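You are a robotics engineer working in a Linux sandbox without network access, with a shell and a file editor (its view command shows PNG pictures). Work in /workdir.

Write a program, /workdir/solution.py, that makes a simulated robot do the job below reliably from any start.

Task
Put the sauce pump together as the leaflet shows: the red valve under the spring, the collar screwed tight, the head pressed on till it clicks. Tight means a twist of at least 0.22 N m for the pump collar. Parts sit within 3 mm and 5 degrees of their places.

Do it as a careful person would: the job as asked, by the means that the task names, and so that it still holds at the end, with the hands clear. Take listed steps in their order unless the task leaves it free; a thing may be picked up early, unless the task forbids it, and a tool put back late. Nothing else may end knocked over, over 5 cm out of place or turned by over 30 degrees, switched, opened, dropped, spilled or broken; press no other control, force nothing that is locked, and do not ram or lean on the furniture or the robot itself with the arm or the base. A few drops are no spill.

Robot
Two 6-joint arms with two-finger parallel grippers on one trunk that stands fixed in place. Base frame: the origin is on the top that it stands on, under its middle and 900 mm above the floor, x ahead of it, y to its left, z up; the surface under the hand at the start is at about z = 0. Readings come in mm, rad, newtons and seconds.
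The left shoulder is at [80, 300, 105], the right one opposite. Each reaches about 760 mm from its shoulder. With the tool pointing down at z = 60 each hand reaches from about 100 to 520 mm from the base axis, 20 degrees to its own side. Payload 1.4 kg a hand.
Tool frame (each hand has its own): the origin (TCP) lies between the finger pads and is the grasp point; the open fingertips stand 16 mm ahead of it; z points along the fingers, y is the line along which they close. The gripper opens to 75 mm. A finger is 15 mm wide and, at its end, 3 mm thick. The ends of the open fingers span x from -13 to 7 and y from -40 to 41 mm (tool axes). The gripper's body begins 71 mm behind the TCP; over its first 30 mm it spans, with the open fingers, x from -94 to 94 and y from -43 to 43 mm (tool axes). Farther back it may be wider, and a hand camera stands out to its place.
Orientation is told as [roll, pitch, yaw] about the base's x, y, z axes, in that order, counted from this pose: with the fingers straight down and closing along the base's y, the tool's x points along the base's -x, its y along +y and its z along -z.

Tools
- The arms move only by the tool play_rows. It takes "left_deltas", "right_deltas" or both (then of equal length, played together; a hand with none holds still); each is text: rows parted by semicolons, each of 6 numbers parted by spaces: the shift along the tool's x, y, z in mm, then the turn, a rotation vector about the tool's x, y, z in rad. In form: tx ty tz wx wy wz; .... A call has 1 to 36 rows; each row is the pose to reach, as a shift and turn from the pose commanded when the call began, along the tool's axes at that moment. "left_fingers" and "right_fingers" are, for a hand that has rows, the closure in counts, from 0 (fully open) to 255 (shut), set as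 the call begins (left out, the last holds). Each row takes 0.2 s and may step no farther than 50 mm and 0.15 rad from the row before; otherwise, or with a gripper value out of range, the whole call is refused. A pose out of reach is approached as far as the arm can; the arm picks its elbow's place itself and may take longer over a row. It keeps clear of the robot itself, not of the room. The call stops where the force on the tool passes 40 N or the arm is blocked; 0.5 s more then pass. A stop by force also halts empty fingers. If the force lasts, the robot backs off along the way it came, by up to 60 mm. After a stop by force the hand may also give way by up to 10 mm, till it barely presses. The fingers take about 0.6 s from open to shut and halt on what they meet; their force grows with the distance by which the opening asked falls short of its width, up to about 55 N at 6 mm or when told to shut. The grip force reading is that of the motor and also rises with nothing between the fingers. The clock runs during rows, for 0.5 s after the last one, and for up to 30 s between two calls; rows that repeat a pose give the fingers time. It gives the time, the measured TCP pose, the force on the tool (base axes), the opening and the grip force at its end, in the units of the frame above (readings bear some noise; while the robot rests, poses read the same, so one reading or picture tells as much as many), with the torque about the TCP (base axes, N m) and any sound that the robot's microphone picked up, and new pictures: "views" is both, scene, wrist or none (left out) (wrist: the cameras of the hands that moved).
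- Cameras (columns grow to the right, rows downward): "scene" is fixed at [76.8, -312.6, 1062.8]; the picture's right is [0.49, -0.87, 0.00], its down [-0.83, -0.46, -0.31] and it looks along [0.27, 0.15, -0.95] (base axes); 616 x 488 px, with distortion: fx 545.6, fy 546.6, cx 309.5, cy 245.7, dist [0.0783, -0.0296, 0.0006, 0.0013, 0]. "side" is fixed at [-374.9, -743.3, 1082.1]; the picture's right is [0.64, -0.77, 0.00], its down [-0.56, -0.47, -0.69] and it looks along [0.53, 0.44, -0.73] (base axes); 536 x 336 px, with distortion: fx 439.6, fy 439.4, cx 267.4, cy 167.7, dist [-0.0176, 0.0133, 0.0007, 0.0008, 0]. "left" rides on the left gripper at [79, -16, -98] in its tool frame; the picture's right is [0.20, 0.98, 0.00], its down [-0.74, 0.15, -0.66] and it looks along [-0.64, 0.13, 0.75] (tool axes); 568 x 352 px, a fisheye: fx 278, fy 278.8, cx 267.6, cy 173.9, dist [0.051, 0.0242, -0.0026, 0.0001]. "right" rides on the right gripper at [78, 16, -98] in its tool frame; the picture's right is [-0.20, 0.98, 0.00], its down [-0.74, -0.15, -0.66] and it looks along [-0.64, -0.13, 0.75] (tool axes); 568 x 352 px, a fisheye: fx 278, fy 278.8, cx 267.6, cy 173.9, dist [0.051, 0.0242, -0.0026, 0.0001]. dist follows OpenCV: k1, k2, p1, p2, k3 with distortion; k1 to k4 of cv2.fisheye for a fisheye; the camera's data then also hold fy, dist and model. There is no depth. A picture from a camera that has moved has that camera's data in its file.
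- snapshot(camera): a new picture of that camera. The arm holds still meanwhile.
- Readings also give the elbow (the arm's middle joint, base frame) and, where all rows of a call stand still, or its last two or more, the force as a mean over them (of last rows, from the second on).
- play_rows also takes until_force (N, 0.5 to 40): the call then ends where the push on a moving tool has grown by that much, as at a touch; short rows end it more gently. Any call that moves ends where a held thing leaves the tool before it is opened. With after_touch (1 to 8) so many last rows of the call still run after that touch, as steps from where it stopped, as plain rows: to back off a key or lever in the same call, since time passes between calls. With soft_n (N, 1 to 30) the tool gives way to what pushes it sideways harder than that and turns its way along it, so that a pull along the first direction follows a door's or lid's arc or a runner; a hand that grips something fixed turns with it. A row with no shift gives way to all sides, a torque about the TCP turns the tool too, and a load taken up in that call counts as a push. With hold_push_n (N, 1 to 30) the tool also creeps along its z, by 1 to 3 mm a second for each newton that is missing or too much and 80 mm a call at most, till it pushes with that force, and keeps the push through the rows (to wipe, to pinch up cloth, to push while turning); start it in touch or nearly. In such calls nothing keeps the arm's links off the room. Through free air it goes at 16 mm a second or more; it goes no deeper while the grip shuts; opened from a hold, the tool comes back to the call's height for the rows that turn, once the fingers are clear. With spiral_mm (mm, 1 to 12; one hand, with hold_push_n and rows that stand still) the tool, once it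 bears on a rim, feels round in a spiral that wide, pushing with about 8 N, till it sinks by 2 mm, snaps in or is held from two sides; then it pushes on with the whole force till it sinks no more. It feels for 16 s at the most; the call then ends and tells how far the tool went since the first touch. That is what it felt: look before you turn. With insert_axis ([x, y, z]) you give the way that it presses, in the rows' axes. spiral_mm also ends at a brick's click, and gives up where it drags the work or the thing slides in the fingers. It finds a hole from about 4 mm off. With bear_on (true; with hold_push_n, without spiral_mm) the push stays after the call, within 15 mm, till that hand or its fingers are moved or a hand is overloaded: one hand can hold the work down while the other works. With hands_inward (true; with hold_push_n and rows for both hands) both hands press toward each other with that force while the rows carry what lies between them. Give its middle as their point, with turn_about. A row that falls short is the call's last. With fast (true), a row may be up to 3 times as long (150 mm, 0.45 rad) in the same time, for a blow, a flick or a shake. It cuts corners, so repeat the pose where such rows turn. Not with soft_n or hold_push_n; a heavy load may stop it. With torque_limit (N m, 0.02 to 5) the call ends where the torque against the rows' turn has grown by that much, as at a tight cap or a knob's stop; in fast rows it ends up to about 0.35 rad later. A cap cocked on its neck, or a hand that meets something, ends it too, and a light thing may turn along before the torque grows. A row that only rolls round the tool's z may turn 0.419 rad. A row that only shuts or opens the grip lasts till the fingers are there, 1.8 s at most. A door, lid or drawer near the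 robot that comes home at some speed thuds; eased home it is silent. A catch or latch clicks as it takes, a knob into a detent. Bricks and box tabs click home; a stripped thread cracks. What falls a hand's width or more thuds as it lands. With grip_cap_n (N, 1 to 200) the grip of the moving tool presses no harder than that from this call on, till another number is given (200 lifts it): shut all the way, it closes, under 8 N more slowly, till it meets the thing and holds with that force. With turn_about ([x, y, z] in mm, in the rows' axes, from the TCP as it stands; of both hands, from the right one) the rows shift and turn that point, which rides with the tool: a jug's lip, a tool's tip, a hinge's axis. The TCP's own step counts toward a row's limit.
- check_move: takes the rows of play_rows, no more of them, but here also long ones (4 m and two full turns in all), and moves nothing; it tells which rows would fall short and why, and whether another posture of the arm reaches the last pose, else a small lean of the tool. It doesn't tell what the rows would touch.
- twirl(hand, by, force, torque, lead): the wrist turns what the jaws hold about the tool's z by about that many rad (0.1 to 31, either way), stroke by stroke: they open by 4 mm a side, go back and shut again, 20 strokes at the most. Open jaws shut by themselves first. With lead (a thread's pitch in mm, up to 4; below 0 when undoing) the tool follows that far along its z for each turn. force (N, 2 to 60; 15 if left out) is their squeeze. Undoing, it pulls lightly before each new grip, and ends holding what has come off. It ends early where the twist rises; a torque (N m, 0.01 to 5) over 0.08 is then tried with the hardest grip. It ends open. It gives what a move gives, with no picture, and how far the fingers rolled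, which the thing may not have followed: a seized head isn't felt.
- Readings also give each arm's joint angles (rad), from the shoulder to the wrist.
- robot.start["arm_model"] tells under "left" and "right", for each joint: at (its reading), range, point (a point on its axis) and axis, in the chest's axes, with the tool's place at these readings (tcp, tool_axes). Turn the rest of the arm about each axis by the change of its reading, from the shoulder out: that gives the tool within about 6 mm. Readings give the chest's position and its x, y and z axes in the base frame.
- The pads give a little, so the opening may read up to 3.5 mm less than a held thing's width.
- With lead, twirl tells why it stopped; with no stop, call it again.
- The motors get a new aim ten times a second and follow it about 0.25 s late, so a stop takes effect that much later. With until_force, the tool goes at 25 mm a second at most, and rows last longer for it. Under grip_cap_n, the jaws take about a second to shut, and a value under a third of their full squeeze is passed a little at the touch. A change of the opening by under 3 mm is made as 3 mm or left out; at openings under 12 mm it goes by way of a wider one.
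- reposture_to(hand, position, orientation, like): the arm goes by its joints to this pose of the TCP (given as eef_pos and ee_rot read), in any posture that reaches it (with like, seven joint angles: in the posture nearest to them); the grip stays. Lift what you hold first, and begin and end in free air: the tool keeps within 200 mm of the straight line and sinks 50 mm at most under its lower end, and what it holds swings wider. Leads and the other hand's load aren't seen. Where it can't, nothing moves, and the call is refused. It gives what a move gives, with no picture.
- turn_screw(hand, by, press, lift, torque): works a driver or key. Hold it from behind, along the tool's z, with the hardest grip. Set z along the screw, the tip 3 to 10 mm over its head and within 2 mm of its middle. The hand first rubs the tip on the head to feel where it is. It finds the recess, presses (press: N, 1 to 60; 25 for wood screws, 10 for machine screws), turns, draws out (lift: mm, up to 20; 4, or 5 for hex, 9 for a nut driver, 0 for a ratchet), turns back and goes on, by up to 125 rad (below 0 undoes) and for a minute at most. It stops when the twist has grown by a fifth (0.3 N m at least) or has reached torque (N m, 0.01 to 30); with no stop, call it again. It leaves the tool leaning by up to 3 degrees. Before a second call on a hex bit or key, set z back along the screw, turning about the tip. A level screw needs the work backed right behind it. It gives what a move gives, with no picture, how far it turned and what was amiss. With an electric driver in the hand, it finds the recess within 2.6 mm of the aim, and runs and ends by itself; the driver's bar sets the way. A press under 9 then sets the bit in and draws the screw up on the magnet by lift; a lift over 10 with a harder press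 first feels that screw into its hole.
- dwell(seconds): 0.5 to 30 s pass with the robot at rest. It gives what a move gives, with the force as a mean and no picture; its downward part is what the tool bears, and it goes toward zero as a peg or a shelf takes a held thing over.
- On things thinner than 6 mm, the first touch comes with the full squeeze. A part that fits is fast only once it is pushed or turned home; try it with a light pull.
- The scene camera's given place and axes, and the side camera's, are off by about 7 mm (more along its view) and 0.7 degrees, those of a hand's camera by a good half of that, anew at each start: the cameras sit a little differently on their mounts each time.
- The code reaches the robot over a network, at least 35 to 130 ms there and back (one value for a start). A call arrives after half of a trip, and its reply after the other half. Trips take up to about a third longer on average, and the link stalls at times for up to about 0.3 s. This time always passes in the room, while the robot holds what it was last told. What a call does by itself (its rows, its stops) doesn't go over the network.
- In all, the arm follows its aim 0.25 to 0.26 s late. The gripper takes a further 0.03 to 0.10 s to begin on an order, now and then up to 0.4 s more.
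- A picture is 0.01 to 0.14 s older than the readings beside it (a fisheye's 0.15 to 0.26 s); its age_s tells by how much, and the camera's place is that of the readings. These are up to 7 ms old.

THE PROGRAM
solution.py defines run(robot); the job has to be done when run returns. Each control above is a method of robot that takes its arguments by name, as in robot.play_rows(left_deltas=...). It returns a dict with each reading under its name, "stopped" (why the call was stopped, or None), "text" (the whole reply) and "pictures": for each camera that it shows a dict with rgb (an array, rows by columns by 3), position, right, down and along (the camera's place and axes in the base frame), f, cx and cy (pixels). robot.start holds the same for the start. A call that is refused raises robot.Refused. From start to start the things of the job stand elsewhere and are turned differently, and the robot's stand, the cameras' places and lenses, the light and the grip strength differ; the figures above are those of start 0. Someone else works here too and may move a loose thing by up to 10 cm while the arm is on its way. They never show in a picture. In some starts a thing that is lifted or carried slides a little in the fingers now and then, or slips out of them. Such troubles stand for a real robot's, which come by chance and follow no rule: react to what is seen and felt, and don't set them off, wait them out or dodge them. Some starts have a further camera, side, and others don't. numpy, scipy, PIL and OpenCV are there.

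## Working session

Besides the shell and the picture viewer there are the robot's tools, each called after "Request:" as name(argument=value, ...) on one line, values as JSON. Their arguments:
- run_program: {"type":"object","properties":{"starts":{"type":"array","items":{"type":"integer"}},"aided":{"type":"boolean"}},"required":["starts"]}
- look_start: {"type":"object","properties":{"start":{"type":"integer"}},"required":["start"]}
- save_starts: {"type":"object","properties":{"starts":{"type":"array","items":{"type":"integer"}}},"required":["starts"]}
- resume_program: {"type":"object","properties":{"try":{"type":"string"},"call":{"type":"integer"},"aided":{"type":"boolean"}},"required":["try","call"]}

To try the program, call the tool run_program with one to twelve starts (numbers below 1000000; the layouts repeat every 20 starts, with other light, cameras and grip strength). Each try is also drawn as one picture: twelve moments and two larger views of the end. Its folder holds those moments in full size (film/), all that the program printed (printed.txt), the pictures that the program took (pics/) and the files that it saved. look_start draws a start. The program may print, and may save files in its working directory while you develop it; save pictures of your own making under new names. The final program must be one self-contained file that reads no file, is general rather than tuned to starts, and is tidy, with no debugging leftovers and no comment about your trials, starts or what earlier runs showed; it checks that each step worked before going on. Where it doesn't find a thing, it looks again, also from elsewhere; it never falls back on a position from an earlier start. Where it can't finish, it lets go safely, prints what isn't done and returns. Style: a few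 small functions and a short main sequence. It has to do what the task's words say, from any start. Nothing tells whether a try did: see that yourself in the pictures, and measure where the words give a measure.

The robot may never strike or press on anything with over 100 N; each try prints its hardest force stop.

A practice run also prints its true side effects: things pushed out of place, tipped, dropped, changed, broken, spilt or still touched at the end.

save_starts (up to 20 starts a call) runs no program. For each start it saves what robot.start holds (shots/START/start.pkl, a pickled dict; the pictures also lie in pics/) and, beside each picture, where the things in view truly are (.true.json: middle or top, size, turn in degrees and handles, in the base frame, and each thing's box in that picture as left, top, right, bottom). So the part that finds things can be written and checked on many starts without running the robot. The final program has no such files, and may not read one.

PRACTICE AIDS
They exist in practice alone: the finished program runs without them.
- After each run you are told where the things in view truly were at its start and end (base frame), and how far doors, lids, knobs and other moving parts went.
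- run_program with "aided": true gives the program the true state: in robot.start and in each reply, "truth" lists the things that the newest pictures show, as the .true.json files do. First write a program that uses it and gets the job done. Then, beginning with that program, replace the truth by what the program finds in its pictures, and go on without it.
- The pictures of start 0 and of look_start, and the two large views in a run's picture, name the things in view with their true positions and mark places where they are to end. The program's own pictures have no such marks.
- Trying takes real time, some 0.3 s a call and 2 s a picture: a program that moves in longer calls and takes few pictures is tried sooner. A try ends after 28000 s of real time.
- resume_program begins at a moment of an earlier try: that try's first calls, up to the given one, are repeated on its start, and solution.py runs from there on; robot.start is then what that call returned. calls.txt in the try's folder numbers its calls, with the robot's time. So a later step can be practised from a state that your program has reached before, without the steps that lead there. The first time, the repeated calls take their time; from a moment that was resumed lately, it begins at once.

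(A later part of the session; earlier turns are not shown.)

Request:
run_program(starts=[148,144,149,150,152,153,156,143,147,146], aided=true)

```text
start 148: the program ran to its end; ended at 1704 s after 917 calls; force stops 0; side effects: none; picture: runs/045_start148/film.png
truly, at the start (base frame, mm): sauce crock middle [318.0, -240.0, 62.0], turned 165.0 degrees; crock lid middle [240.0, 18.0, 25.0], turned 147.0 degrees; pump barrel middle [515.0, -235.0, 16.0], turned -111.0 degrees; foot valve middle [382.0, -143.0, 20.0], turned 10.0 degrees; return spring middle [245.0, -358.0, 35.0], turned 2.0 degrees; pump plunger middle [410.0, -345.0, 60.0], turned -90.0 degrees; portion ring middle [419.0, -279.0, 18.0], turned -107.0 degrees; portion ring middle [482.0, -516.0, 12.0], turned -82.0 degrees; pump collar middle [361.0, -490.0, 25.0], turned -154.0 degrees; pump head middle [285.0, -461.0, 24.0], turned -172.0 degrees; roasted bean jar middle [410.0, 150.0, 50.0], turned -90.0 degrees; cup of grounds middle [370.0, 280.0, 33.0], turned -90.0 degrees; probe thermometer middle [249.0, 243.0, 9.0], turned -100.0 degrees; sample pouch middle [320.0, -730.0, 6.0]; grinder crank middle [570.0, 451.0, 159.0], turned to -0.0 degrees (shut 0.0, open 360.0); bench brush middle [250.0, 470.0, 7.0], turned -82.0 degrees
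truly, at the end (base frame, mm): sauce crock middle [320.0, -239.0, 62.0], turned 165.0 degrees; crock lid middle [336.0, -244.0, 123.0], turned 165.0 degrees; pump barrel middle [338.0, -244.0, 98.0], turned -1.0 degrees; foot valve middle [340.0, -245.0, 64.0], turned 68.0 degrees; return spring middle [337.0, -244.0, 95.0], turned -10.0 degrees; pump plunger middle [334.0, -244.0, 165.0], turned -136.0 degrees; portion ring middle [334.0, -244.0, 156.0], turned 45.0 degrees; portion ring middle [577.0, -544.0, 12.0], turned -43.0 degrees; pump collar middle [335.0, -244.0, 137.0], turned -101.0 degrees; pump head middle [286.0, -461.0, 24.0], turned -172.0 degrees; teal t-shirt middle [98.0, 534.0, 32.0], its own corners (two of the hem, then the upper outer ends) [[19.0, 529.0, 1.0], [91.0, 539.0, 1.0], [148.0, 436.0, 1.0], [43.0, 611.0, 1.0]], the middle of its top edge [182.0, 512.0, 5.0], 20% lying open; bench brush middle [250.0, 470.0, 7.0], turned -82.0 degrees; pump drying board middle [336.0, -220.0, 14.0], turned -90.0 degrees; probe thermometer middle [249.0, 243.0, 9.0], turned -100.0 degrees; new lot bean jar middle [420.0, 530.0, 50.0], turned -90.0 degrees; print key middle [593.0, -360.0, 79.0], slid to -0.0 (shut 0.0, open 3.0)
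truly, parts that move: grinder crank turns from 0 (shut) to 360 (open) degrees: -0 at the start, -0 to -0 on the way, -0 at the end; print key slides from 0 (shut) to 3 (open) mm: -0 at the start, -0 to -0 on the way, -0 at the end; label printer cover turns from 0 (shut) to 95 (open) degrees: -0 at the start, -0 to -0 on the way, -0 at the end; sealer jaw turns from -24 (shut) to 0 (open) degrees: -24 at the start, -24 to -24 on the way, -24 at the end; sealer timer dial turns from 0 (shut) to 100 (open) degrees: 0 at the start, 0 to 0 on the way, 0 at the end
Looking again, as the fingers did not close on the part as they should.
Looking again, as the second ring is nowhere to be seen.
Looking again, as the pump is not to be found.
OOPS ['f_job 82 look_round', 'f_job 73 take_post', 'a_core 318 swing', 'a_core 295 play', 'a_core 436 call'] KeyboardInterrupt: out of time

start 144: the program ran to its end; ended at 1702 s after 954 calls; force stops 0; side effects: none; picture: runs/045_start144/film.png
truly, at the start (base frame, mm): sauce crock middle [274.0, -208.0, 62.0], turned -117.0 degrees; crock lid middle [236.0, 59.0, 25.0], turned 16.0 degrees; pump barrel middle [499.0, 118.0, 33.0], turned -104.0 degrees; foot valve middle [345.0, -25.0, 20.0], turned 112.0 degrees; return spring middle [432.0, -296.0, 35.0], turned 152.0 degrees; pump plunger middle [405.0, -256.0, 60.0], turned -89.0 degrees; portion ring middle [394.0, -433.0, 18.0], turned 128.0 degrees; portion ring middle [418.0, -217.0, 18.0], turned -79.0 degrees; pump collar middle [424.0, -71.0, 25.0], turned 60.0 degrees; pump head middle [283.0, -368.0, 24.0], turned -173.0 degrees; roasted bean jar middle [410.0, 250.0, 50.0], turned -90.0 degrees; cup of grounds middle [370.0,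 380.0, 33.0], turned -90.0 degrees; print key middle [593.0, -260.0, 79.0], slid to -0.0 (shut 0.0, open 3.0); probe thermometer middle [249.0, 343.0, 9.0], turned -100.0 degrees; pump drying board middle [328.0, -132.0, 14.0], turned -89.0 degrees; label printer middle [610.0, -220.0, 51.0], turned -90.0 degrees
truly, at the end (base frame, mm): sauce crock middle [277.0, -208.0, 62.0], turned -117.0 degrees; crock lid middle [277.0, -208.0, 119.0], turned -27.0 degrees; pump barrel middle [277.0, -208.0, 94.0], turned 179.0 degrees; return spring middle [277.0, -208.0, 91.0], turned 124.0 degrees; pump plunger middle [276.0, -208.0, 161.0], turned -142.0 degrees; portion ring middle [277.0, -208.0, 152.0], turned 104.0 degrees; portion ring middle [277.0, -208.0, 164.0], turned -142.0 degrees; pump collar middle [277.0, -208.0, 133.0], turned -23.0 degrees; pump head middle [255.0, -197.0, 213.0], turned -118.0 degrees; pump drying board middle [329.0, -132.0, 14.0], turned -89.0 degrees; print key middle [593.0, -260.0, 79.0], slid to -0.0 (shut 0.0, open 3.0); roasted bean jar middle [410.0, 250.0, 50.0], turned -90.0 degrees; label printer middle [610.0, -220.0, 51.0], turned -90.0 degrees
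truly, parts that move: print key slides from 0 (shut) to 3 (open) mm: -0 at the start, -0 to -0 on the way, -0 at the end; label printer cover turns from 0 (shut) to 95 (open) degrees: -0 at the start, -0 to -0 on the way, -0 at the end; grinder crank turns from 0 (shut) to 360 (open) degrees: -0 at the start, -0 to -0 on the way, -0 at the end; sealer jaw turns from -24 (shut) to 0 (open) degrees: -24 at the start, -24 to -24 on the way, -24 at the end
OOPS ['g_work 208 push_down', 'g_work 214 inspect', 'g_work 76 watch', 'f_job 72 take_post', 'a_core 450 allows'] KeyboardInterrupt: out of time

start 149: the program ran to its end; ended at 1700 s after 883 calls; force stops 0; side effects: pump ring1 is still touched; picture: runs/045_start149/film.png
truly, at the start (base frame, mm): sauce crock middle [279.0, -126.0, 62.0], turned 98.0 degrees; crock lid middle [210.0, 187.0, 25.0], turned 94.0 degrees; pump barrel middle [500.0, 1.0, 44.0], turned -59.0 degrees; foot valve middle [459.0, 87.0, 20.0], turned 144.0 degrees; return spring middle [428.0, -90.0, 35.0], turned 1.0 degrees; pump plunger middle [410.0, -190.0, 60.0], turned -90.0 degrees; portion ring middle [394.0, -237.0, 18.0], turned 63.0 degrees; portion ring middle [483.0, -261.0, 12.0], turned 87.0 degrees; pump collar middle [456.0, -342.0, 25.0], turned 58.0 degrees; pump head middle [218.0, -276.0, 24.0], turned -146.0 degrees; roasted bean jar middle [410.0, 300.0, 50.0], turned -90.0 degrees; cup of grounds middle [370.0, 430.0, 33.0], turned -90.0 degrees; print key middle [593.0, -210.0, 79.0], slid to -0.0 (shut 0.0, open 3.0); probe thermometer middle [249.0, 393.0, 9.0], turned -100.0 degrees; sauce pump leaflet middle [615.0, 162.0, 133.0], turned -93.0 degrees; pump drying board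 middle [335.0, -66.0, 14.0], turned -90.0 degrees
truly, at the end (base frame, mm): sauce crock middle [280.0, -125.0, 62.0], turned 98.0 degrees; crock lid middle [280.0, -125.0, 119.0], turned 9.0 degrees; pump barrel middle [281.0, -124.0, 94.0], turned -28.0 degrees; foot valve middle [281.0, -124.0, 60.0], turned 97.0 degrees; return spring middle [282.0, -124.0, 91.0], turned 61.0 degrees; pump plunger middle [280.0, -125.0, 161.0], turned -127.0 degrees; portion ring middle [281.0, -126.0, 152.0], turned 11.0 degrees; portion ring middle [483.0, -261.0, 12.0], turned 87.0 degrees; pump collar middle [280.0, -125.0, 133.0], turned 58.0 degrees; pump head middle [218.0, -276.0, 24.0], turned -146.0 degrees; pump drying board middle [335.0, -65.0, 14.0], turned -90.0 degrees; print key middle [593.0, -210.0, 79.0], slid to -0.0 (shut 0.0, open 3.0); label printer middle [610.0, -170.0, 51.0], turned -90.0 degrees; label printer cover middle [661.0, -170.0, 91.0], turned to -0.0 degrees (shut 0.0, open 95.0); roasted bean jar middle [410.0, 300.0, 50.0], turned -90.0 degrees; sauce pump leaflet middle [615.0, 162.0, 133.0], turned -93.0 degrees
truly, parts that move: print key slides from 0 (shut) to 3 (open) mm: -0 at the start, -0 to -0 on the way, -0 at the end; label printer cover turns from 0 (shut) to 95 (open) degrees: -0 at the start, -0 to -0 on the way, -0 at the end; sealer jaw turns from -24 (shut) to 0 (open) degrees: -24 at the start, -24 to -24 on the way, -24 at the end; grinder crank turns from 0 (shut) to 360 (open) degrees: -0 at the start, -0 to -0 on the way, -0 at the end
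Looking again, as the collar slipped out of the fingers.
OOPS ['g_work 206 push_down', 'g_work 59 let_go', 'a_core 422 grip', 'a_core 295 play', 'a_core 436 call'] KeyboardInterrupt: out of time

start 150: the program ran to its end; ended at 580 s after 225 calls; force stops 0; side effects: none; picture: runs/045_start150/film.png
truly, at the start (base frame, mm): sauce crock middle [218.0, -114.0, 62.0], turned -70.0 degrees; crock lid middle [221.0, 134.0, 25.0], turned 16.0 degrees; pump barrel middle [464.0, -90.0, 16.0], turned 88.0 degrees; foot valve middle [408.0, 169.0, 20.0], turned 81.0 degrees; return spring middle [261.0, 34.0, 35.0], turned 105.0 degrees; pump plunger middle [360.0, -195.0, 60.0], turned -90.0 degrees; portion ring middle [213.0, -301.0, 18.0], turned -177.0 degrees; portion ring middle [339.0, -152.0, 18.0], turned -16.0 degrees; pump collar middle [413.0, -252.0, 25.0], turned 83.0 degrees; pump head middle [360.0, -398.0, 14.0], turned 72.0 degrees; roasted bean jar middle [360.0, 300.0, 50.0], turned -90.0 degrees; print key middle [543.0, -210.0, 79.0], slid to -0.0 (shut 0.0, open 3.0); cup of grounds middle [320.0, 430.0, 33.0], turned -90.0 degrees; sauce pump leaflet middle [548.0, 170.0, 133.0], turned -86.0 degrees; label printer middle [560.0, -170.0, 51.0], turned -90.0 degrees; label printer cover middle [611.0, -170.0, 91.0], turned to -0.0 degrees (shut 0.0, open 95.0)
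truly, at the end (base frame, mm): sauce crock middle [218.0, -114.0, 62.0], turned -70.0 degrees; crock lid middle [221.0, 134.0, 25.0], turned 16.0 degrees; pump barrel middle [464.0, -90.0, 16.0], turned 88.0 degrees; foot valve middle [408.0, 169.0, 20.0], turned 81.0 degrees; return spring middle [261.0, 34.0, 35.0], turned 105.0 degrees; pump plunger middle [360.0, -195.0, 60.0], turned -90.0 degrees; portion ring middle [213.0, -301.0, 18.0], turned -177.0 degrees; portion ring middle [339.0, -152.0, 18.0], turned -16.0 degrees; pump collar middle [413.0, -252.0, 25.0], turned 83.0 degrees; pump head middle [360.0, -398.0, 14.0], turned 72.0 degrees; sample pouch middle [270.0, -580.0, 6.0]; teal t-shirt middle [48.0, 684.0, 32.0], its own corners (two of the hem, then the upper outer ends) [[-31.0, 679.0, 1.0], [41.0, 689.0, 1.0], [98.0, 586.0, 1.0], [-7.0, 761.0, 1.0]], the middle of its top edge [132.0, 662.0, 5.0], 20% lying open; sample pouch middle [270.0, -695.0, 6.0]; bench brush middle [200.0, 620.0, 7.0], turned -82.0 degrees; sealer jaw middle [590.0, -501.0, 160.0], turned to -24.0 degrees (shut -24.0, open 0.0); probe thermometer middle [199.0, 393.0, 9.0], turned -100.0 degrees
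truly, parts that move: print key slides from 0 (shut) to 3 (open) mm: -0 at the start, -0 to -0 on the way, -0 at the end; label printer cover turns from 0 (shut) to 95 (open) degrees: -0 at the start, -0 to -0 on the way, -0 at the end; sealer jaw turns from -24 (shut) to 0 (open) degrees: -24 at the start, -24 to -24 on the way, -24 at the end; grinder crank turns from 0 (shut) to 360 (open) degrees: -0 at the start, -0 to -0 on the way, -0 at the end
OOPS ['File "solution 6 run', 'f_job 152 survey', 'f_job 128 locate'] dev.Trouble: the head is nowhere to be seen

start 152: the program ran to its end; ended at 862 s after 549 calls; force stops 0; side effects: none; picture: runs/045_start152/film.png
truly, at the start (base frame, mm): sauce crock middle [191.0, -205.0, 60.0], turned 85.0 degrees; crock lid middle [275.0, 108.0, 25.0], turned -22.0 degrees; pump barrel middle [321.0, -33.0, 60.0], turned 81.0 degrees; foot valve middle [496.0, 134.0, 8.0], turned -56.0 degrees; return spring middle [500.0, -31.0, 9.0], turned -96.0 degrees; pump plunger middle [410.0, -195.0, 60.0], turned -90.0 degrees; portion ring middle [302.0, -232.0, 18.0], turned 13.0 degrees; portion ring middle [313.0, -284.0, 18.0], turned 144.0 degrees; pump collar middle [353.0, -96.0, 25.0], turned 11.0 degrees; pump head middle [444.0, -321.0, 24.0], turned 34.0 degrees; roasted bean jar middle [410.0, 300.0, 50.0], turned -90.0 degrees; cup of grounds middle [370.0, 430.0, 33.0], turned -90.0 degrees; print key middle [593.0, -210.0, 79.0], slid to -0.0 (shut 0.0, open 3.0); probe thermometer middle [249.0, 393.0, 9.0], turned -100.0 degrees; sauce pump leaflet middle [636.0, 173.0, 133.0], turned -83.0 degrees; pump drying board middle [335.0, -70.0, 14.0], turned -90.0 degrees
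truly, at the end (base frame, mm): sauce crock middle [189.0, -205.0, 60.0], turned 87.0 degrees; crock lid middle [178.0, -205.0, 116.0], turned -93.0 degrees; pump barrel middle [182.0, -205.0, 93.0], turned 75.0 degrees; foot valve middle [496.0, 134.0, 8.0], turned -56.0 degrees; return spring middle [500.0, -31.0, 9.0], turned -96.0 degrees; pump plunger middle [411.0, -195.0, 60.0], turned -90.0 degrees; portion ring middle [303.0, -232.0, 18.0], turned 13.0 degrees; portion ring middle [314.0, -284.0, 18.0], turned 144.0 degrees; pump collar middle [354.0, -96.0, 25.0], turned 11.0 degrees; pump head middle [444.0, -321.0, 24.0], turned 34.0 degrees; pump drying board middle [336.0, -70.0, 14.0], turned -90.0 degrees; sample pouch middle [320.0, -580.0, 6.0]
truly, parts that move: print key slides from 0 (shut) to 3 (open) mm: -0 at the start, -0 to -0 on the way, -0 at the end; label printer cover turns from 0 (shut) to 95 (open) degrees: -0 at the start, -0 to -0 on the way, -0 at the end; grinder crank turns from 0 (shut) to 360 (open) degrees: -0 at the start, -0 to -0 on the way, -0 at the end; sealer jaw turns from -24 (shut) to 0 (open) degrees: -24 at the start, -24 to -24 on the way, -24 at the end
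Looking again, as the lid does not go in.
Looking again, as the right arm was stopped on its way.
Looking again, as play_rows was refused: the rows must be a list of 1 to 36 entries.
Looking again, as play_rows was refused: the rows must be a list of 1 to 36 entries.
OOPS ['File "solution 7 run', 'g_work 336 mount'] KeyboardInterrupt: too many troubles

start 153: the program ran to its end; ended at 1646 s after 941 calls; force stops 11, the hardest at 59 N; side effects: none; picture: runs/045_start153/film.png
truly, at the start (base frame, mm): sauce crock middle [307.0, 19.0, 62.0], turned -90.0 degrees; crock lid middle [193.0, 233.0, 24.0], turned -95.0 degrees; pump barrel middle [327.0, 193.0, 60.0], turned 126.0 degrees; foot valve middle [396.0, 188.0, 20.0], turned 20.0 degrees; return spring middle [444.0, 46.0, 35.0], turned 96.0 degrees; pump plunger middle [408.0, -105.0, 60.0], turned -90.0 degrees; portion ring middle [212.0, -191.0, 18.0], turned 4.0 degrees; portion ring middle [481.0, 88.0, 12.0], turned 95.0 degrees; pump collar middle [227.0, -97.0, 25.0], turned 165.0 degrees; pump head middle [398.0, -294.0, 24.0], turned -56.0 degrees; roasted bean jar middle [410.0, 400.0, 50.0], turned -90.0 degrees; sample pouch middle [320.0, -480.0, 6.0]; cup of grounds middle [370.0, 530.0, 33.0], turned -90.0 degrees; sauce pump leaflet middle [649.0, 227.0, 133.0], turned -89.0 degrees; sealer jaw middle [640.0, -401.0, 160.0], turned to -24.0 degrees (shut -24.0, open 0.0); print key middle [593.0, -110.0, 79.0], slid to -0.0 (shut 0.0, open 3.0)
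truly, at the end (base frame, mm): sauce crock middle [310.0, 19.0, 62.0], turned -90.0 degrees; crock lid middle [310.0, 18.0, 119.0], turned -180.0 degrees; pump barrel middle [310.0, 18.0, 94.0], turned 51.0 degrees; foot valve middle [310.0, 18.0, 60.0], turned 24.0 degrees; return spring middle [311.0, 17.0, 91.0], turned 58.0 degrees; pump plunger middle [310.0, 18.0, 161.0], turned -120.0 degrees; portion ring middle [309.0, 18.0, 152.0], turned -11.0 degrees; portion ring middle [285.0, 215.0, 18.0], turned -93.0 degrees; pump collar middle [310.0, 18.0, 133.0], turned 80.0 degrees; pump head middle [398.0, -294.0, 24.0], turned -56.0 degrees; roasted bean jar middle [410.0, 400.0, 50.0], turned -90.0 degrees; pump drying board middle [333.0, 19.0, 14.0], turned -90.0 degrees; probe thermometer middle [249.0, 493.0, 9.0], turned -100.0 degrees; cup of grounds middle [370.0, 530.0, 33.0], turned -90.0 degrees; sample pouch middle [320.0, -595.0, 6.0]; sample pouch middle [320.0, -480.0, 6.0]
truly, parts that move: sealer jaw turns from -24 (shut) to 0 (open) degrees: -24 at the start, -24 to -24 on the way, -24 at the end; print key slides from 0 (shut) to 3 (open) mm: -0 at the start, -0 to -0 on the way, -0 at the end; sealer timer dial turns from 0 (shut) to 100 (open) degrees: 0 at the start, 0 to 0 on the way, 0 at the end; label printer cover turns from 0 (shut) to 95 (open) degrees: -0 at the start, -0 to -0 on the way, -0 at the end; grinder crank turns from 0 (shut) to 360 (open) degrees: -0 at the start, -0 to -0 on the way, -0 at the end
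Looking again, as the fingers did not close on the part as they should.
Looking again, as the fingers did not close on the part as they should.
Looking again, as the fingers did not close on the part as they should.
Looking again, as the second ring is nowhere to be seen.
OOPS ['File "solution 7 run', 'g_work 336 mount'] KeyboardInterrupt: too many troubles

start 156: the program ran to its end; ended at 1701 s after 879 calls; force stops 0; side effects: pump head is still touched; picture: runs/045_start156/film.png
truly, at the start (base frame, mm): sauce crock middle [313.0, -236.0, 62.0], turned -53.0 degrees; crock lid middle [215.0, 5.0, 25.0], turned 136.0 degrees; pump barrel middle [494.0, 32.0, 22.0], turned -47.0 degrees; foot valve middle [343.0, 62.0, 20.0], turned -167.0 degrees; return spring middle [239.0, -448.0, 35.0], turned 126.0 degrees; pump plunger middle [399.0, -353.0, 60.0], turned -89.0 degrees; portion ring middle [427.0, -226.0, 18.0], turned 10.0 degrees; portion ring middle [422.0, -312.0, 18.0], turned 126.0 degrees; pump collar middle [315.0, -117.0, 25.0], turned -94.0 degrees; pump head middle [480.0, -500.0, 17.0], turned 80.0 degrees; roasted bean jar middle [410.0, 150.0, 50.0], turned -90.0 degrees; cup of grounds middle [370.0, 280.0, 33.0], turned -90.0 degrees; pump drying board middle [322.0, -230.0, 14.0], turned -89.0 degrees; probe thermometer middle [249.0, 243.0, 9.0], turned -100.0 degrees; print key middle [593.0, -360.0, 79.0], slid to -0.0 (shut 0.0, open 3.0); label printer middle [610.0, -320.0, 51.0], turned -90.0 degrees
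truly, at the end (base frame, mm): sauce crock middle [315.0, -236.0, 62.0], turned -53.0 degrees; crock lid middle [315.0, -235.0, 119.0], turned 37.0 degrees; pump barrel middle [315.0, -235.0, 94.0], turned 4.0 degrees; foot valve middle [315.0, -235.0, 60.0], turned 108.0 degrees; pump plunger middle [316.0, -235.0, 161.0], turned -128.0 degrees; portion ring middle [316.0, -234.0, 152.0], turned 95.0 degrees; portion ring middle [316.0, -234.0, 164.0], turned 88.0 degrees; pump collar middle [315.0, -235.0, 133.0], turned -36.0 degrees; pump head middle [297.0, -248.0, 220.0], turned -53.0 degrees; pump drying board middle [322.0, -230.0, 14.0], turned -89.0 degrees; print key middle [593.0, -360.0, 79.0], slid to -0.0 (shut 0.0, open 3.0); label printer middle [610.0, -320.0, 51.0], turned -90.0 degrees; label printer cover middle [661.0, -320.0, 91.0], turned to -0.0 degrees (shut 0.0, open 95.0); roasted bean jar middle [410.0, 150.0, 50.0], turned -90.0 degrees; sauce pump leaflet middle [636.0, 2.0, 133.0], turned -89.0 degrees
truly, parts that move: print key slides from 0 (shut) to 3 (open) mm: -0 at the start, -0 to -0 on the way, -0 at the end; label printer cover turns from 0 (shut) to 95 (open) degrees: -0 at the start, -0 to -0 on the way, -0 at the end; grinder crank turns from 0 (shut) to 360 (open) degrees: -0 at the start, -0 to -0 on the way, -0 at the end; sealer jaw turns from -24 (shut) to 0 (open) degrees: -24 at the start, -24 to -24 on the way, -24 at the end
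OOPS ['g_work 155 enter', 'g_work 151 lower', 'a_core 402 lower', 'a_core 295 play', 'a_core 436 call'] KeyboardInterrupt: out of time

start 143: the program ran to its end; ended at 1331 s after 785 calls; force stops 1, the hardest at 42 N; side effects: none; picture: runs/045_start143/film.png
truly, at the start (base frame, mm): sauce crock middle [343.0, -122.0, 62.0], turned -19.0 degrees; crock lid middle [272.0, 42.0, 25.0], turned -8.0 degrees; pump barrel middle [311.0, 169.0, 60.0], turned 29.0 degrees; foot valve middle [432.0, 126.0, 20.0], turned -26.0 degrees; return spring middle [490.0, -329.0, 9.0], turned -91.0 degrees; pump plunger middle [410.0, -245.0, 60.0], turned -90.0 degrees; portion ring middle [214.0, -335.0, 18.0], turned -76.0 degrees; portion ring middle [436.0, -412.0, 18.0], turned 86.0 degrees; pump collar middle [210.0, -222.0, 25.0], turned -177.0 degrees; pump head middle [300.0, -365.0, 24.0], turned -92.0 degrees; roasted bean jar middle [410.0, 250.0, 50.0], turned -90.0 degrees; cup of grounds middle [370.0, 380.0, 33.0], turned -90.0 degrees; print key middle [593.0, -260.0, 79.0], slid to -0.0 (shut 0.0, open 3.0); probe thermometer middle [249.0, 343.0, 9.0], turned -100.0 degrees; pump drying board middle [335.0, -120.0, 14.0], turned -90.0 degrees; label printer middle [610.0, -220.0, 51.0], turned -90.0 degrees
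truly, at the end (base frame, mm): sauce crock middle [345.0, -121.0, 62.0], turned -19.0 degrees; crock lid middle [345.0, -120.0, 119.0], turned -19.0 degrees; pump barrel middle [346.0, -120.0, 94.0], turned -37.0 degrees; foot valve middle [346.0, -120.0, 60.0], turned -122.0 degrees; portion ring middle [346.0, -120.0, 152.0], turned 10.0 degrees; portion ring middle [346.0, -120.0, 164.0], turned 81.0 degrees; pump collar middle [345.0, -120.0, 133.0], turned 124.0 degrees; pump head middle [339.0, -144.0, 212.0], turned -14.0 degrees; teal t-shirt middle [98.0, 634.0, 32.0], its own corners (two of the hem, then the upper outer ends) [[19.0, 629.0, 1.0], [91.0, 639.0, 1.0], [148.0, 536.0, 1.0], [43.0, 711.0, 1.0]], the middle of its top edge [182.0, 612.0, 5.0], 20% lying open; bench brush middle [250.0, 570.0, 7.0], turned -82.0 degrees; probe thermometer middle [249.0, 343.0, 9.0], turned -100.0 degrees; sample pouch middle [320.0, -630.0, 6.0]; sample pouch middle [320.0, -745.0, 6.0]; cup of grounds middle [370.0, 380.0, 33.0], turned -90.0 degrees; new lot bean jar middle [420.0, 630.0, 50.0], turned -90.0 degrees
truly, parts that move: print key slides from 0 (shut) to 3 (open) mm: -0 at the start, -0 to -0 on the way, -0 at the end; label printer cover turns from 0 (shut) to 95 (open) degrees: -0 at the start, -0 to -0 on the way, -0 at the end; grinder crank turns from 0 (shut) to 360 (open) degrees: -0 at the start, -0 to -0 on the way, -0 at the end; sealer jaw turns from -24 (shut) to 0 (open) degrees: -24 at the start, -24 to -24 on the way, -24 at the end
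Looking again, as play_rows was refused: row 6 steps farther than a row can; nothing moved.

start 147: the program ran to its end; ended at 1577 s after 904 calls; force stops 0; side effects: none; picture: runs/045_start147/film.png
truly, at the start (base frame, mm): sauce crock middle [323.0, 20.0, 62.0], turned -90.0 degrees; crock lid middle [251.0, 263.0, 25.0], turned 145.0 degrees; pump barrel middle [463.0, 196.0, 60.0], turned -16.0 degrees; foot valve middle [334.0, 129.0, 20.0], turned -157.0 degrees; return spring middle [473.0, -107.0, 35.0], turned -180.0 degrees; pump plunger middle [423.0, -105.0, 60.0], turned -90.0 degrees; portion ring middle [426.0, 66.0, 18.0], turned 39.0 degrees; portion ring middle [336.0, -233.0, 18.0], turned 171.0 degrees; pump collar middle [209.0, -90.0, 22.0], turned 98.0 degrees; pump head middle [254.0, -199.0, 24.0], turned -95.0 degrees; roasted bean jar middle [410.0, 400.0, 50.0], turned -90.0 degrees; sauce pump leaflet middle [610.0, 231.0, 133.0], turned -90.0 degrees; sample pouch middle [320.0, -480.0, 6.0]; cup of grounds middle [370.0, 530.0, 33.0], turned -90.0 degrees; sealer jaw middle [640.0, -401.0, 160.0], turned to -24.0 degrees (shut -24.0, open 0.0); print key middle [593.0, -110.0, 79.0], slid to -0.0 (shut 0.0, open 3.0)
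truly, at the end (base frame, mm): sauce crock middle [325.0, 18.0, 62.0], turned -90.0 degrees; crock lid middle [325.0, 21.0, 122.0], turned -179.0 degrees; pump barrel middle [325.0, 22.0, 97.0], turned -89.0 degrees; foot valve middle [325.0, 24.0, 63.0], turned -109.0 degrees; return spring middle [326.0, 22.0, 94.0], turned 142.0 degrees; pump plunger middle [325.0, 18.0, 164.0], turned -105.0 degrees; portion ring middle [326.0, 18.0, 167.0], turned 114.0 degrees; portion ring middle [326.0, 18.0, 155.0], turned 128.0 degrees; pump collar middle [325.0, 20.0, 136.0], turned -4.0 degrees; pump head middle [301.0, 15.0, 215.0], turned -90.0 degrees; probe thermometer middle [249.0, 493.0, 9.0], turned -100.0 degrees; teal t-shirt middle [98.0, 784.0, 32.0], its own corners (two of the hem, then the upper outer ends) [[19.0, 779.0, 1.0], [91.0, 789.0, 1.0], [148.0, 686.0, 1.0], [43.0, 861.0, 1.0]], the middle of its top edge [182.0, 762.0, 5.0], 20% lying open; bench brush middle [250.0, 720.0, 7.0], turned -82.0 degrees; sample pouch middle [320.0, -595.0, 6.0]; sample pouch middle [320.0, -480.0, 6.0]; cup of grounds middle [370.0, 530.0, 33.0], turned -90.0 degrees
truly, parts that move: sealer jaw turns from -24 (shut) to 0 (open) degrees: -24 at the start, -24 to -24 on the way, -24 at the end; print key slides from 0 (shut) to 3 (open) mm: -0 at the start, -0 to -0 on the way, -0 at the end; sealer timer dial turns from 0 (shut) to 100 (open) degrees: 0 at the start, 0 to 0 on the way, 0 at the end; label printer cover turns from 0 (shut) to 95 (open) degrees: -0 at the start, -0 to -0 on the way, -0 at the end; grinder crank turns from 0 (shut) to 360 (open) degrees: -0 at the start, -0 to -0 on the way, -0 at the end

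start 146: the program ran to its end; ended at 883 s after 505 calls; force stops 0; side effects: pump valve is still touched; picture: runs/045_start146/film.png
truly, at the start (base frame, mm): sauce crock middle [395.0, -165.0, 62.0], turned 13.0 degrees; crock lid middle [288.0, -9.0, 25.0], turned 91.0 degrees; pump barrel middle [386.0, -1.0, 60.0], turned -67.0 degrees; foot valve middle [451.0, -43.0, 20.0], turned 90.0 degrees; return spring middle [243.0, -307.0, 35.0], turned 166.0 degrees; pump plunger middle [410.0, -295.0, 60.0], turned -90.0 degrees; portion ring middle [457.0, -352.0, 18.0], turned -88.0 degrees; portion ring middle [235.0, -369.0, 18.0], turned 18.0 degrees; pump collar middle [300.0, -355.0, 25.0], turned 33.0 degrees; pump head middle [305.0, -457.0, 24.0], turned 10.0 degrees; cup of grounds middle [370.0, 330.0, 33.0], turned -90.0 degrees; roasted bean jar middle [410.0, 200.0, 50.0], turned -90.0 degrees; pump drying board middle [335.0, -170.0, 14.0], turned -90.0 degrees; probe thermometer middle [249.0, 293.0, 9.0], turned -100.0 degrees; print key middle [593.0, -310.0, 79.0], slid to -0.0 (shut 0.0, open 3.0); label printer middle [610.0, -270.0, 51.0], turned -90.0 degrees
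truly, at the end (base frame, mm): sauce crock middle [396.0, -165.0, 62.0], turned 13.0 degrees; crock lid middle [394.0, -157.0, 122.0], turned 103.0 degrees; pump barrel middle [395.0, -155.0, 98.0], turned -115.0 degrees; foot valve middle [388.0, -159.0, 173.0], turned 130.0 degrees; return spring middle [243.0, -307.0, 35.0], turned 166.0 degrees; pump plunger middle [410.0, -295.0, 60.0], turned -90.0 degrees; portion ring middle [457.0, -352.0, 18.0], turned -88.0 degrees; portion ring middle [235.0, -369.0, 18.0], turned 18.0 degrees; pump collar middle [300.0, -355.0, 25.0], turned 33.0 degrees; pump head middle [305.0, -457.0, 24.0], turned 10.0 degrees; pump drying board middle [335.0, -170.0, 14.0], turned -90.0 degrees; print key middle [593.0, -310.0, 79.0], slid to -0.0 (shut 0.0, open 3.0); sauce pump leaflet middle [615.0, 28.0, 133.0], turned -92.0 degrees; label printer middle [610.0, -270.0, 51.0], turned -90.0 degrees; label printer cover middle [661.0, -270.0, 91.0], turned to -0.0 degrees (shut 0.0, open 95.0); roasted bean jar middle [410.0, 200.0, 50.0], turned -90.0 degrees
truly, parts that move: print key slides from 0 (shut) to 3 (open) mm: -0 at the start, -0 to -0 on the way, -0 at the end; label printer cover turns from 0 (shut) to 95 (open) degrees: -0 at the start, -0 to -0 on the way, -0 at the end; grinder crank turns from 0 (shut) to 360 (open) degrees: -0 at the start, -0 to -0 on the way, -0 at the end; sealer jaw turns from -24 (shut) to 0 (open) degrees: -24 at the start, -24 to -24 on the way, -24 at the end; guatemala drawer slides from 0 (shut) to 240 (open) mm: 0 at the start, 0 to 0 on the way, 0 at the end
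Looking again, as the valve does not go in.
Looking again, as the right arm has no free way.
Looking again, as the right arm has no free way.
Looking again, as the right arm has no free way.
OOPS ['File "solution 7 run', 'g_work 336 mount'] KeyboardInterrupt: too many troubles
```

```bash
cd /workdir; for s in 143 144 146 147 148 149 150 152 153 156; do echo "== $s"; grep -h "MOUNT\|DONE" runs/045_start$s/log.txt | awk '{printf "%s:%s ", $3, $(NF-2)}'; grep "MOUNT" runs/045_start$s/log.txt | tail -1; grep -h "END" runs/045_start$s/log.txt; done
```

```text
== 143
lid:131 barrel:277 valve:399 spring:471 plunger:631 collar:708 first:1019 second:1100 head:1186 t:DONE  689 MOUNT head cpu 115 t 1186 mem 250
 784 END lid [ 0.  1. 94.] t0 dy0; barrel [ 1.  1. 34.] t0 dy-18; valve [ 1.  1. 40.] t0 dy-103; spring [ 1.  1. 56.] t180 dy21; plunger [  0.   1. 102.] t0 dy-108; collar [  0.   1. 108.] t0 dy143; first ring [  1.   1. 134.] t0 dy29; second ring [  1.   1. 146.] t0 dy100; head [ -0.   0. 188.] t3 dy5;
== 144
lid:410 barrel:484 valve:697 spring:764 plunger:840 collar:923 first:1263 second:1347 head:1438  799 MOUNT head cpu 185 t 1438 mem 304
 954 END lid [ 0.  0. 94.] t0 dy0; barrel [ 0.  0. 34.] t0 dy-64; valve [ 0.  0. 40.] t0 dy-143; spring [ 0.  0. 56.] t0 dy-119; plunger [ -1.   0. 102.] t0 dy-25; collar [  0.   0. 108.] t0 dy94; first ring [  0.   0. 134.] t0 dy-139; second ring [  0.   0. 146.] t0 dy-25; head [ -1.  -0. 188.] t1 dy-1;
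== 146
lid:437 barrel:504 valve:653  310 MOUNT valve cpu 141 t 653 mem 249
 505 END lid [-2.  8. 97.] t3 dy0; barrel [-1. 10. 38.] t3 dy-128; valve [ -8.   6. 153.] t2 dy117; spring [-153. -142.    0.] t0 dy153; plunger [  14. -130.    0.] t0 dy-103; collar [ -96. -190.   -0.] t0 dy20; first ring [-161. -204.   -0.] t0 dy5; second ring [  61. -187.   -0.] t0 dy-101; head [ -95. -268.   -0.] t0 dy-3;
== 147
lid:459 barrel:564 valve:680 spring:734 plunger:815 collar:884 first:1192 second:1265 head:1354 t:DONE  736 MOUNT head cpu 169 t 1354 mem 273
 904 END lid [ 0.  3. 97.] t3 dy1; barrel [ 0.  4. 37.] t3 dy1; valve [ 0.  6. 43.] t3 dy-19; spring [ 1.  4. 59.] t3 dy-128; plunger [  0.   0. 104.] t3 dy-15; collar [  0.   2. 111.] t3 dy86; first ring [  1.   0. 137.] t3 dy-142; second ring [  1.   0. 149.] t3 dy-156; head [  0.  -3. 190.] t2 dy0;
== 148
lid:206 barrel:264 valve:526 spring:601 plunger:713 collar:797 first:1102 second:1298  726 MOUNT second ring cpu 186 t 1298 mem 386
 917 END lid [16. -5. 98.] t4 dy0; barrel [18. -5. 38.] t4 dy-166; valve [20. -6. 44.] t4 dy-97; spring [17. -5. 60.] t4 dy-175; plunger [ 14.  -5. 106.] t4 dy59; collar [ 15.  -5. 112.] t4 dy94; first ring [ 14.  -5. 138.] t4 dy-120; head [ -31. -246.   -0.] t0 dy23;
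== 149
lid:710 barrel:791 valve:960 spring:1016 plunger:1136 collar:1206 first:1644  840 MOUNT first ring cpu 275 t 1644 mem 311
 883 END lid [ 0.  0. 94.] t0 dy1; barrel [ 1.  1. 34.] t0 dy-126; valve [ 1.  1. 40.] t0 dy-1; spring [ 2.  1. 56.] t0 dy-37; plunger [  0.   0. 102.] t1 dy135; collar [  0.   0. 108.] t0 dy-40; first ring [  1.  -1. 134.] t2 dy-87; second ring [ 203. -136.   -6.] t90 dy-11; head [ -49. -171.   -0.] t0 dy116;
== 150
 225 END lid [  3. 248.  -0.] t0 dy-4; barrel [246.  24. -44.] t88 dy158; plunger [142. -81.   0.] t0 dy-20; collar [ 195. -138.   -0.] t0 dy153;
== 152
lid:188 barrel:760  469 MOUNT barrel cpu 109 t 760 mem 253
 547 END lid [-11.   0.  93.] t10 dy0; barrel [-7.  0. 35.] t11 dy-12; valve [307. 339. -10.] t180 dy-143; spring [311. 174. -24.] t90 dy177; plunger [222.  10.   2.] t0 dy-177; collar [165. 109.   2.] t0 dy-76; first ring [114. -27.   2.] t0 dy-74; second ring [125. -79.   2.] t0 dy57; head [242. -96.   2.] t0 dy-53;
== 153
lid:207 barrel:273 valve:384 spring:443 plunger:540 collar:640 first:938 second:1054  658 MOUNT second ring cpu 101 t 1054 mem 273
 941 END lid [ 0. -1. 94.] t0 dy0; barrel [ 0. -1. 34.] t0 dy141; valve [ 0. -1. 40.] t0 dy114; spring [ 1. -2. 56.] t0 dy148; plunger [  0.  -1. 102.] t1 dy-30; collar [  0.  -1. 108.] t0 dy170; first ring [ -1.  -1. 134.] t0 dy79; head [ 108. -300.   -0.] t0 dy34;
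== 156
lid:446 barrel:522 valve:742 spring:820 plunger:900 collar:996 first:1324 second:1490 head:1573  815 MOUNT head cpu 200 t 1573 mem 375
 879 END lid [ 0.  1. 94.] t0 dy0; barrel [ 0.  1. 34.] t0 dy57; valve [ 0.  1. 40.] t0 dy161; spring [ 1.  1. 56.] t0 dy173; plunger [  1.   1. 102.] t1 dy-75; collar [  0.   1. 108.] t0 dy17; first ring [  1.   2. 134.] t0 dy148; second ring [  1.   2. 146.] t0 dy141; head [  1.   2. 196.] t5 dy0;
```

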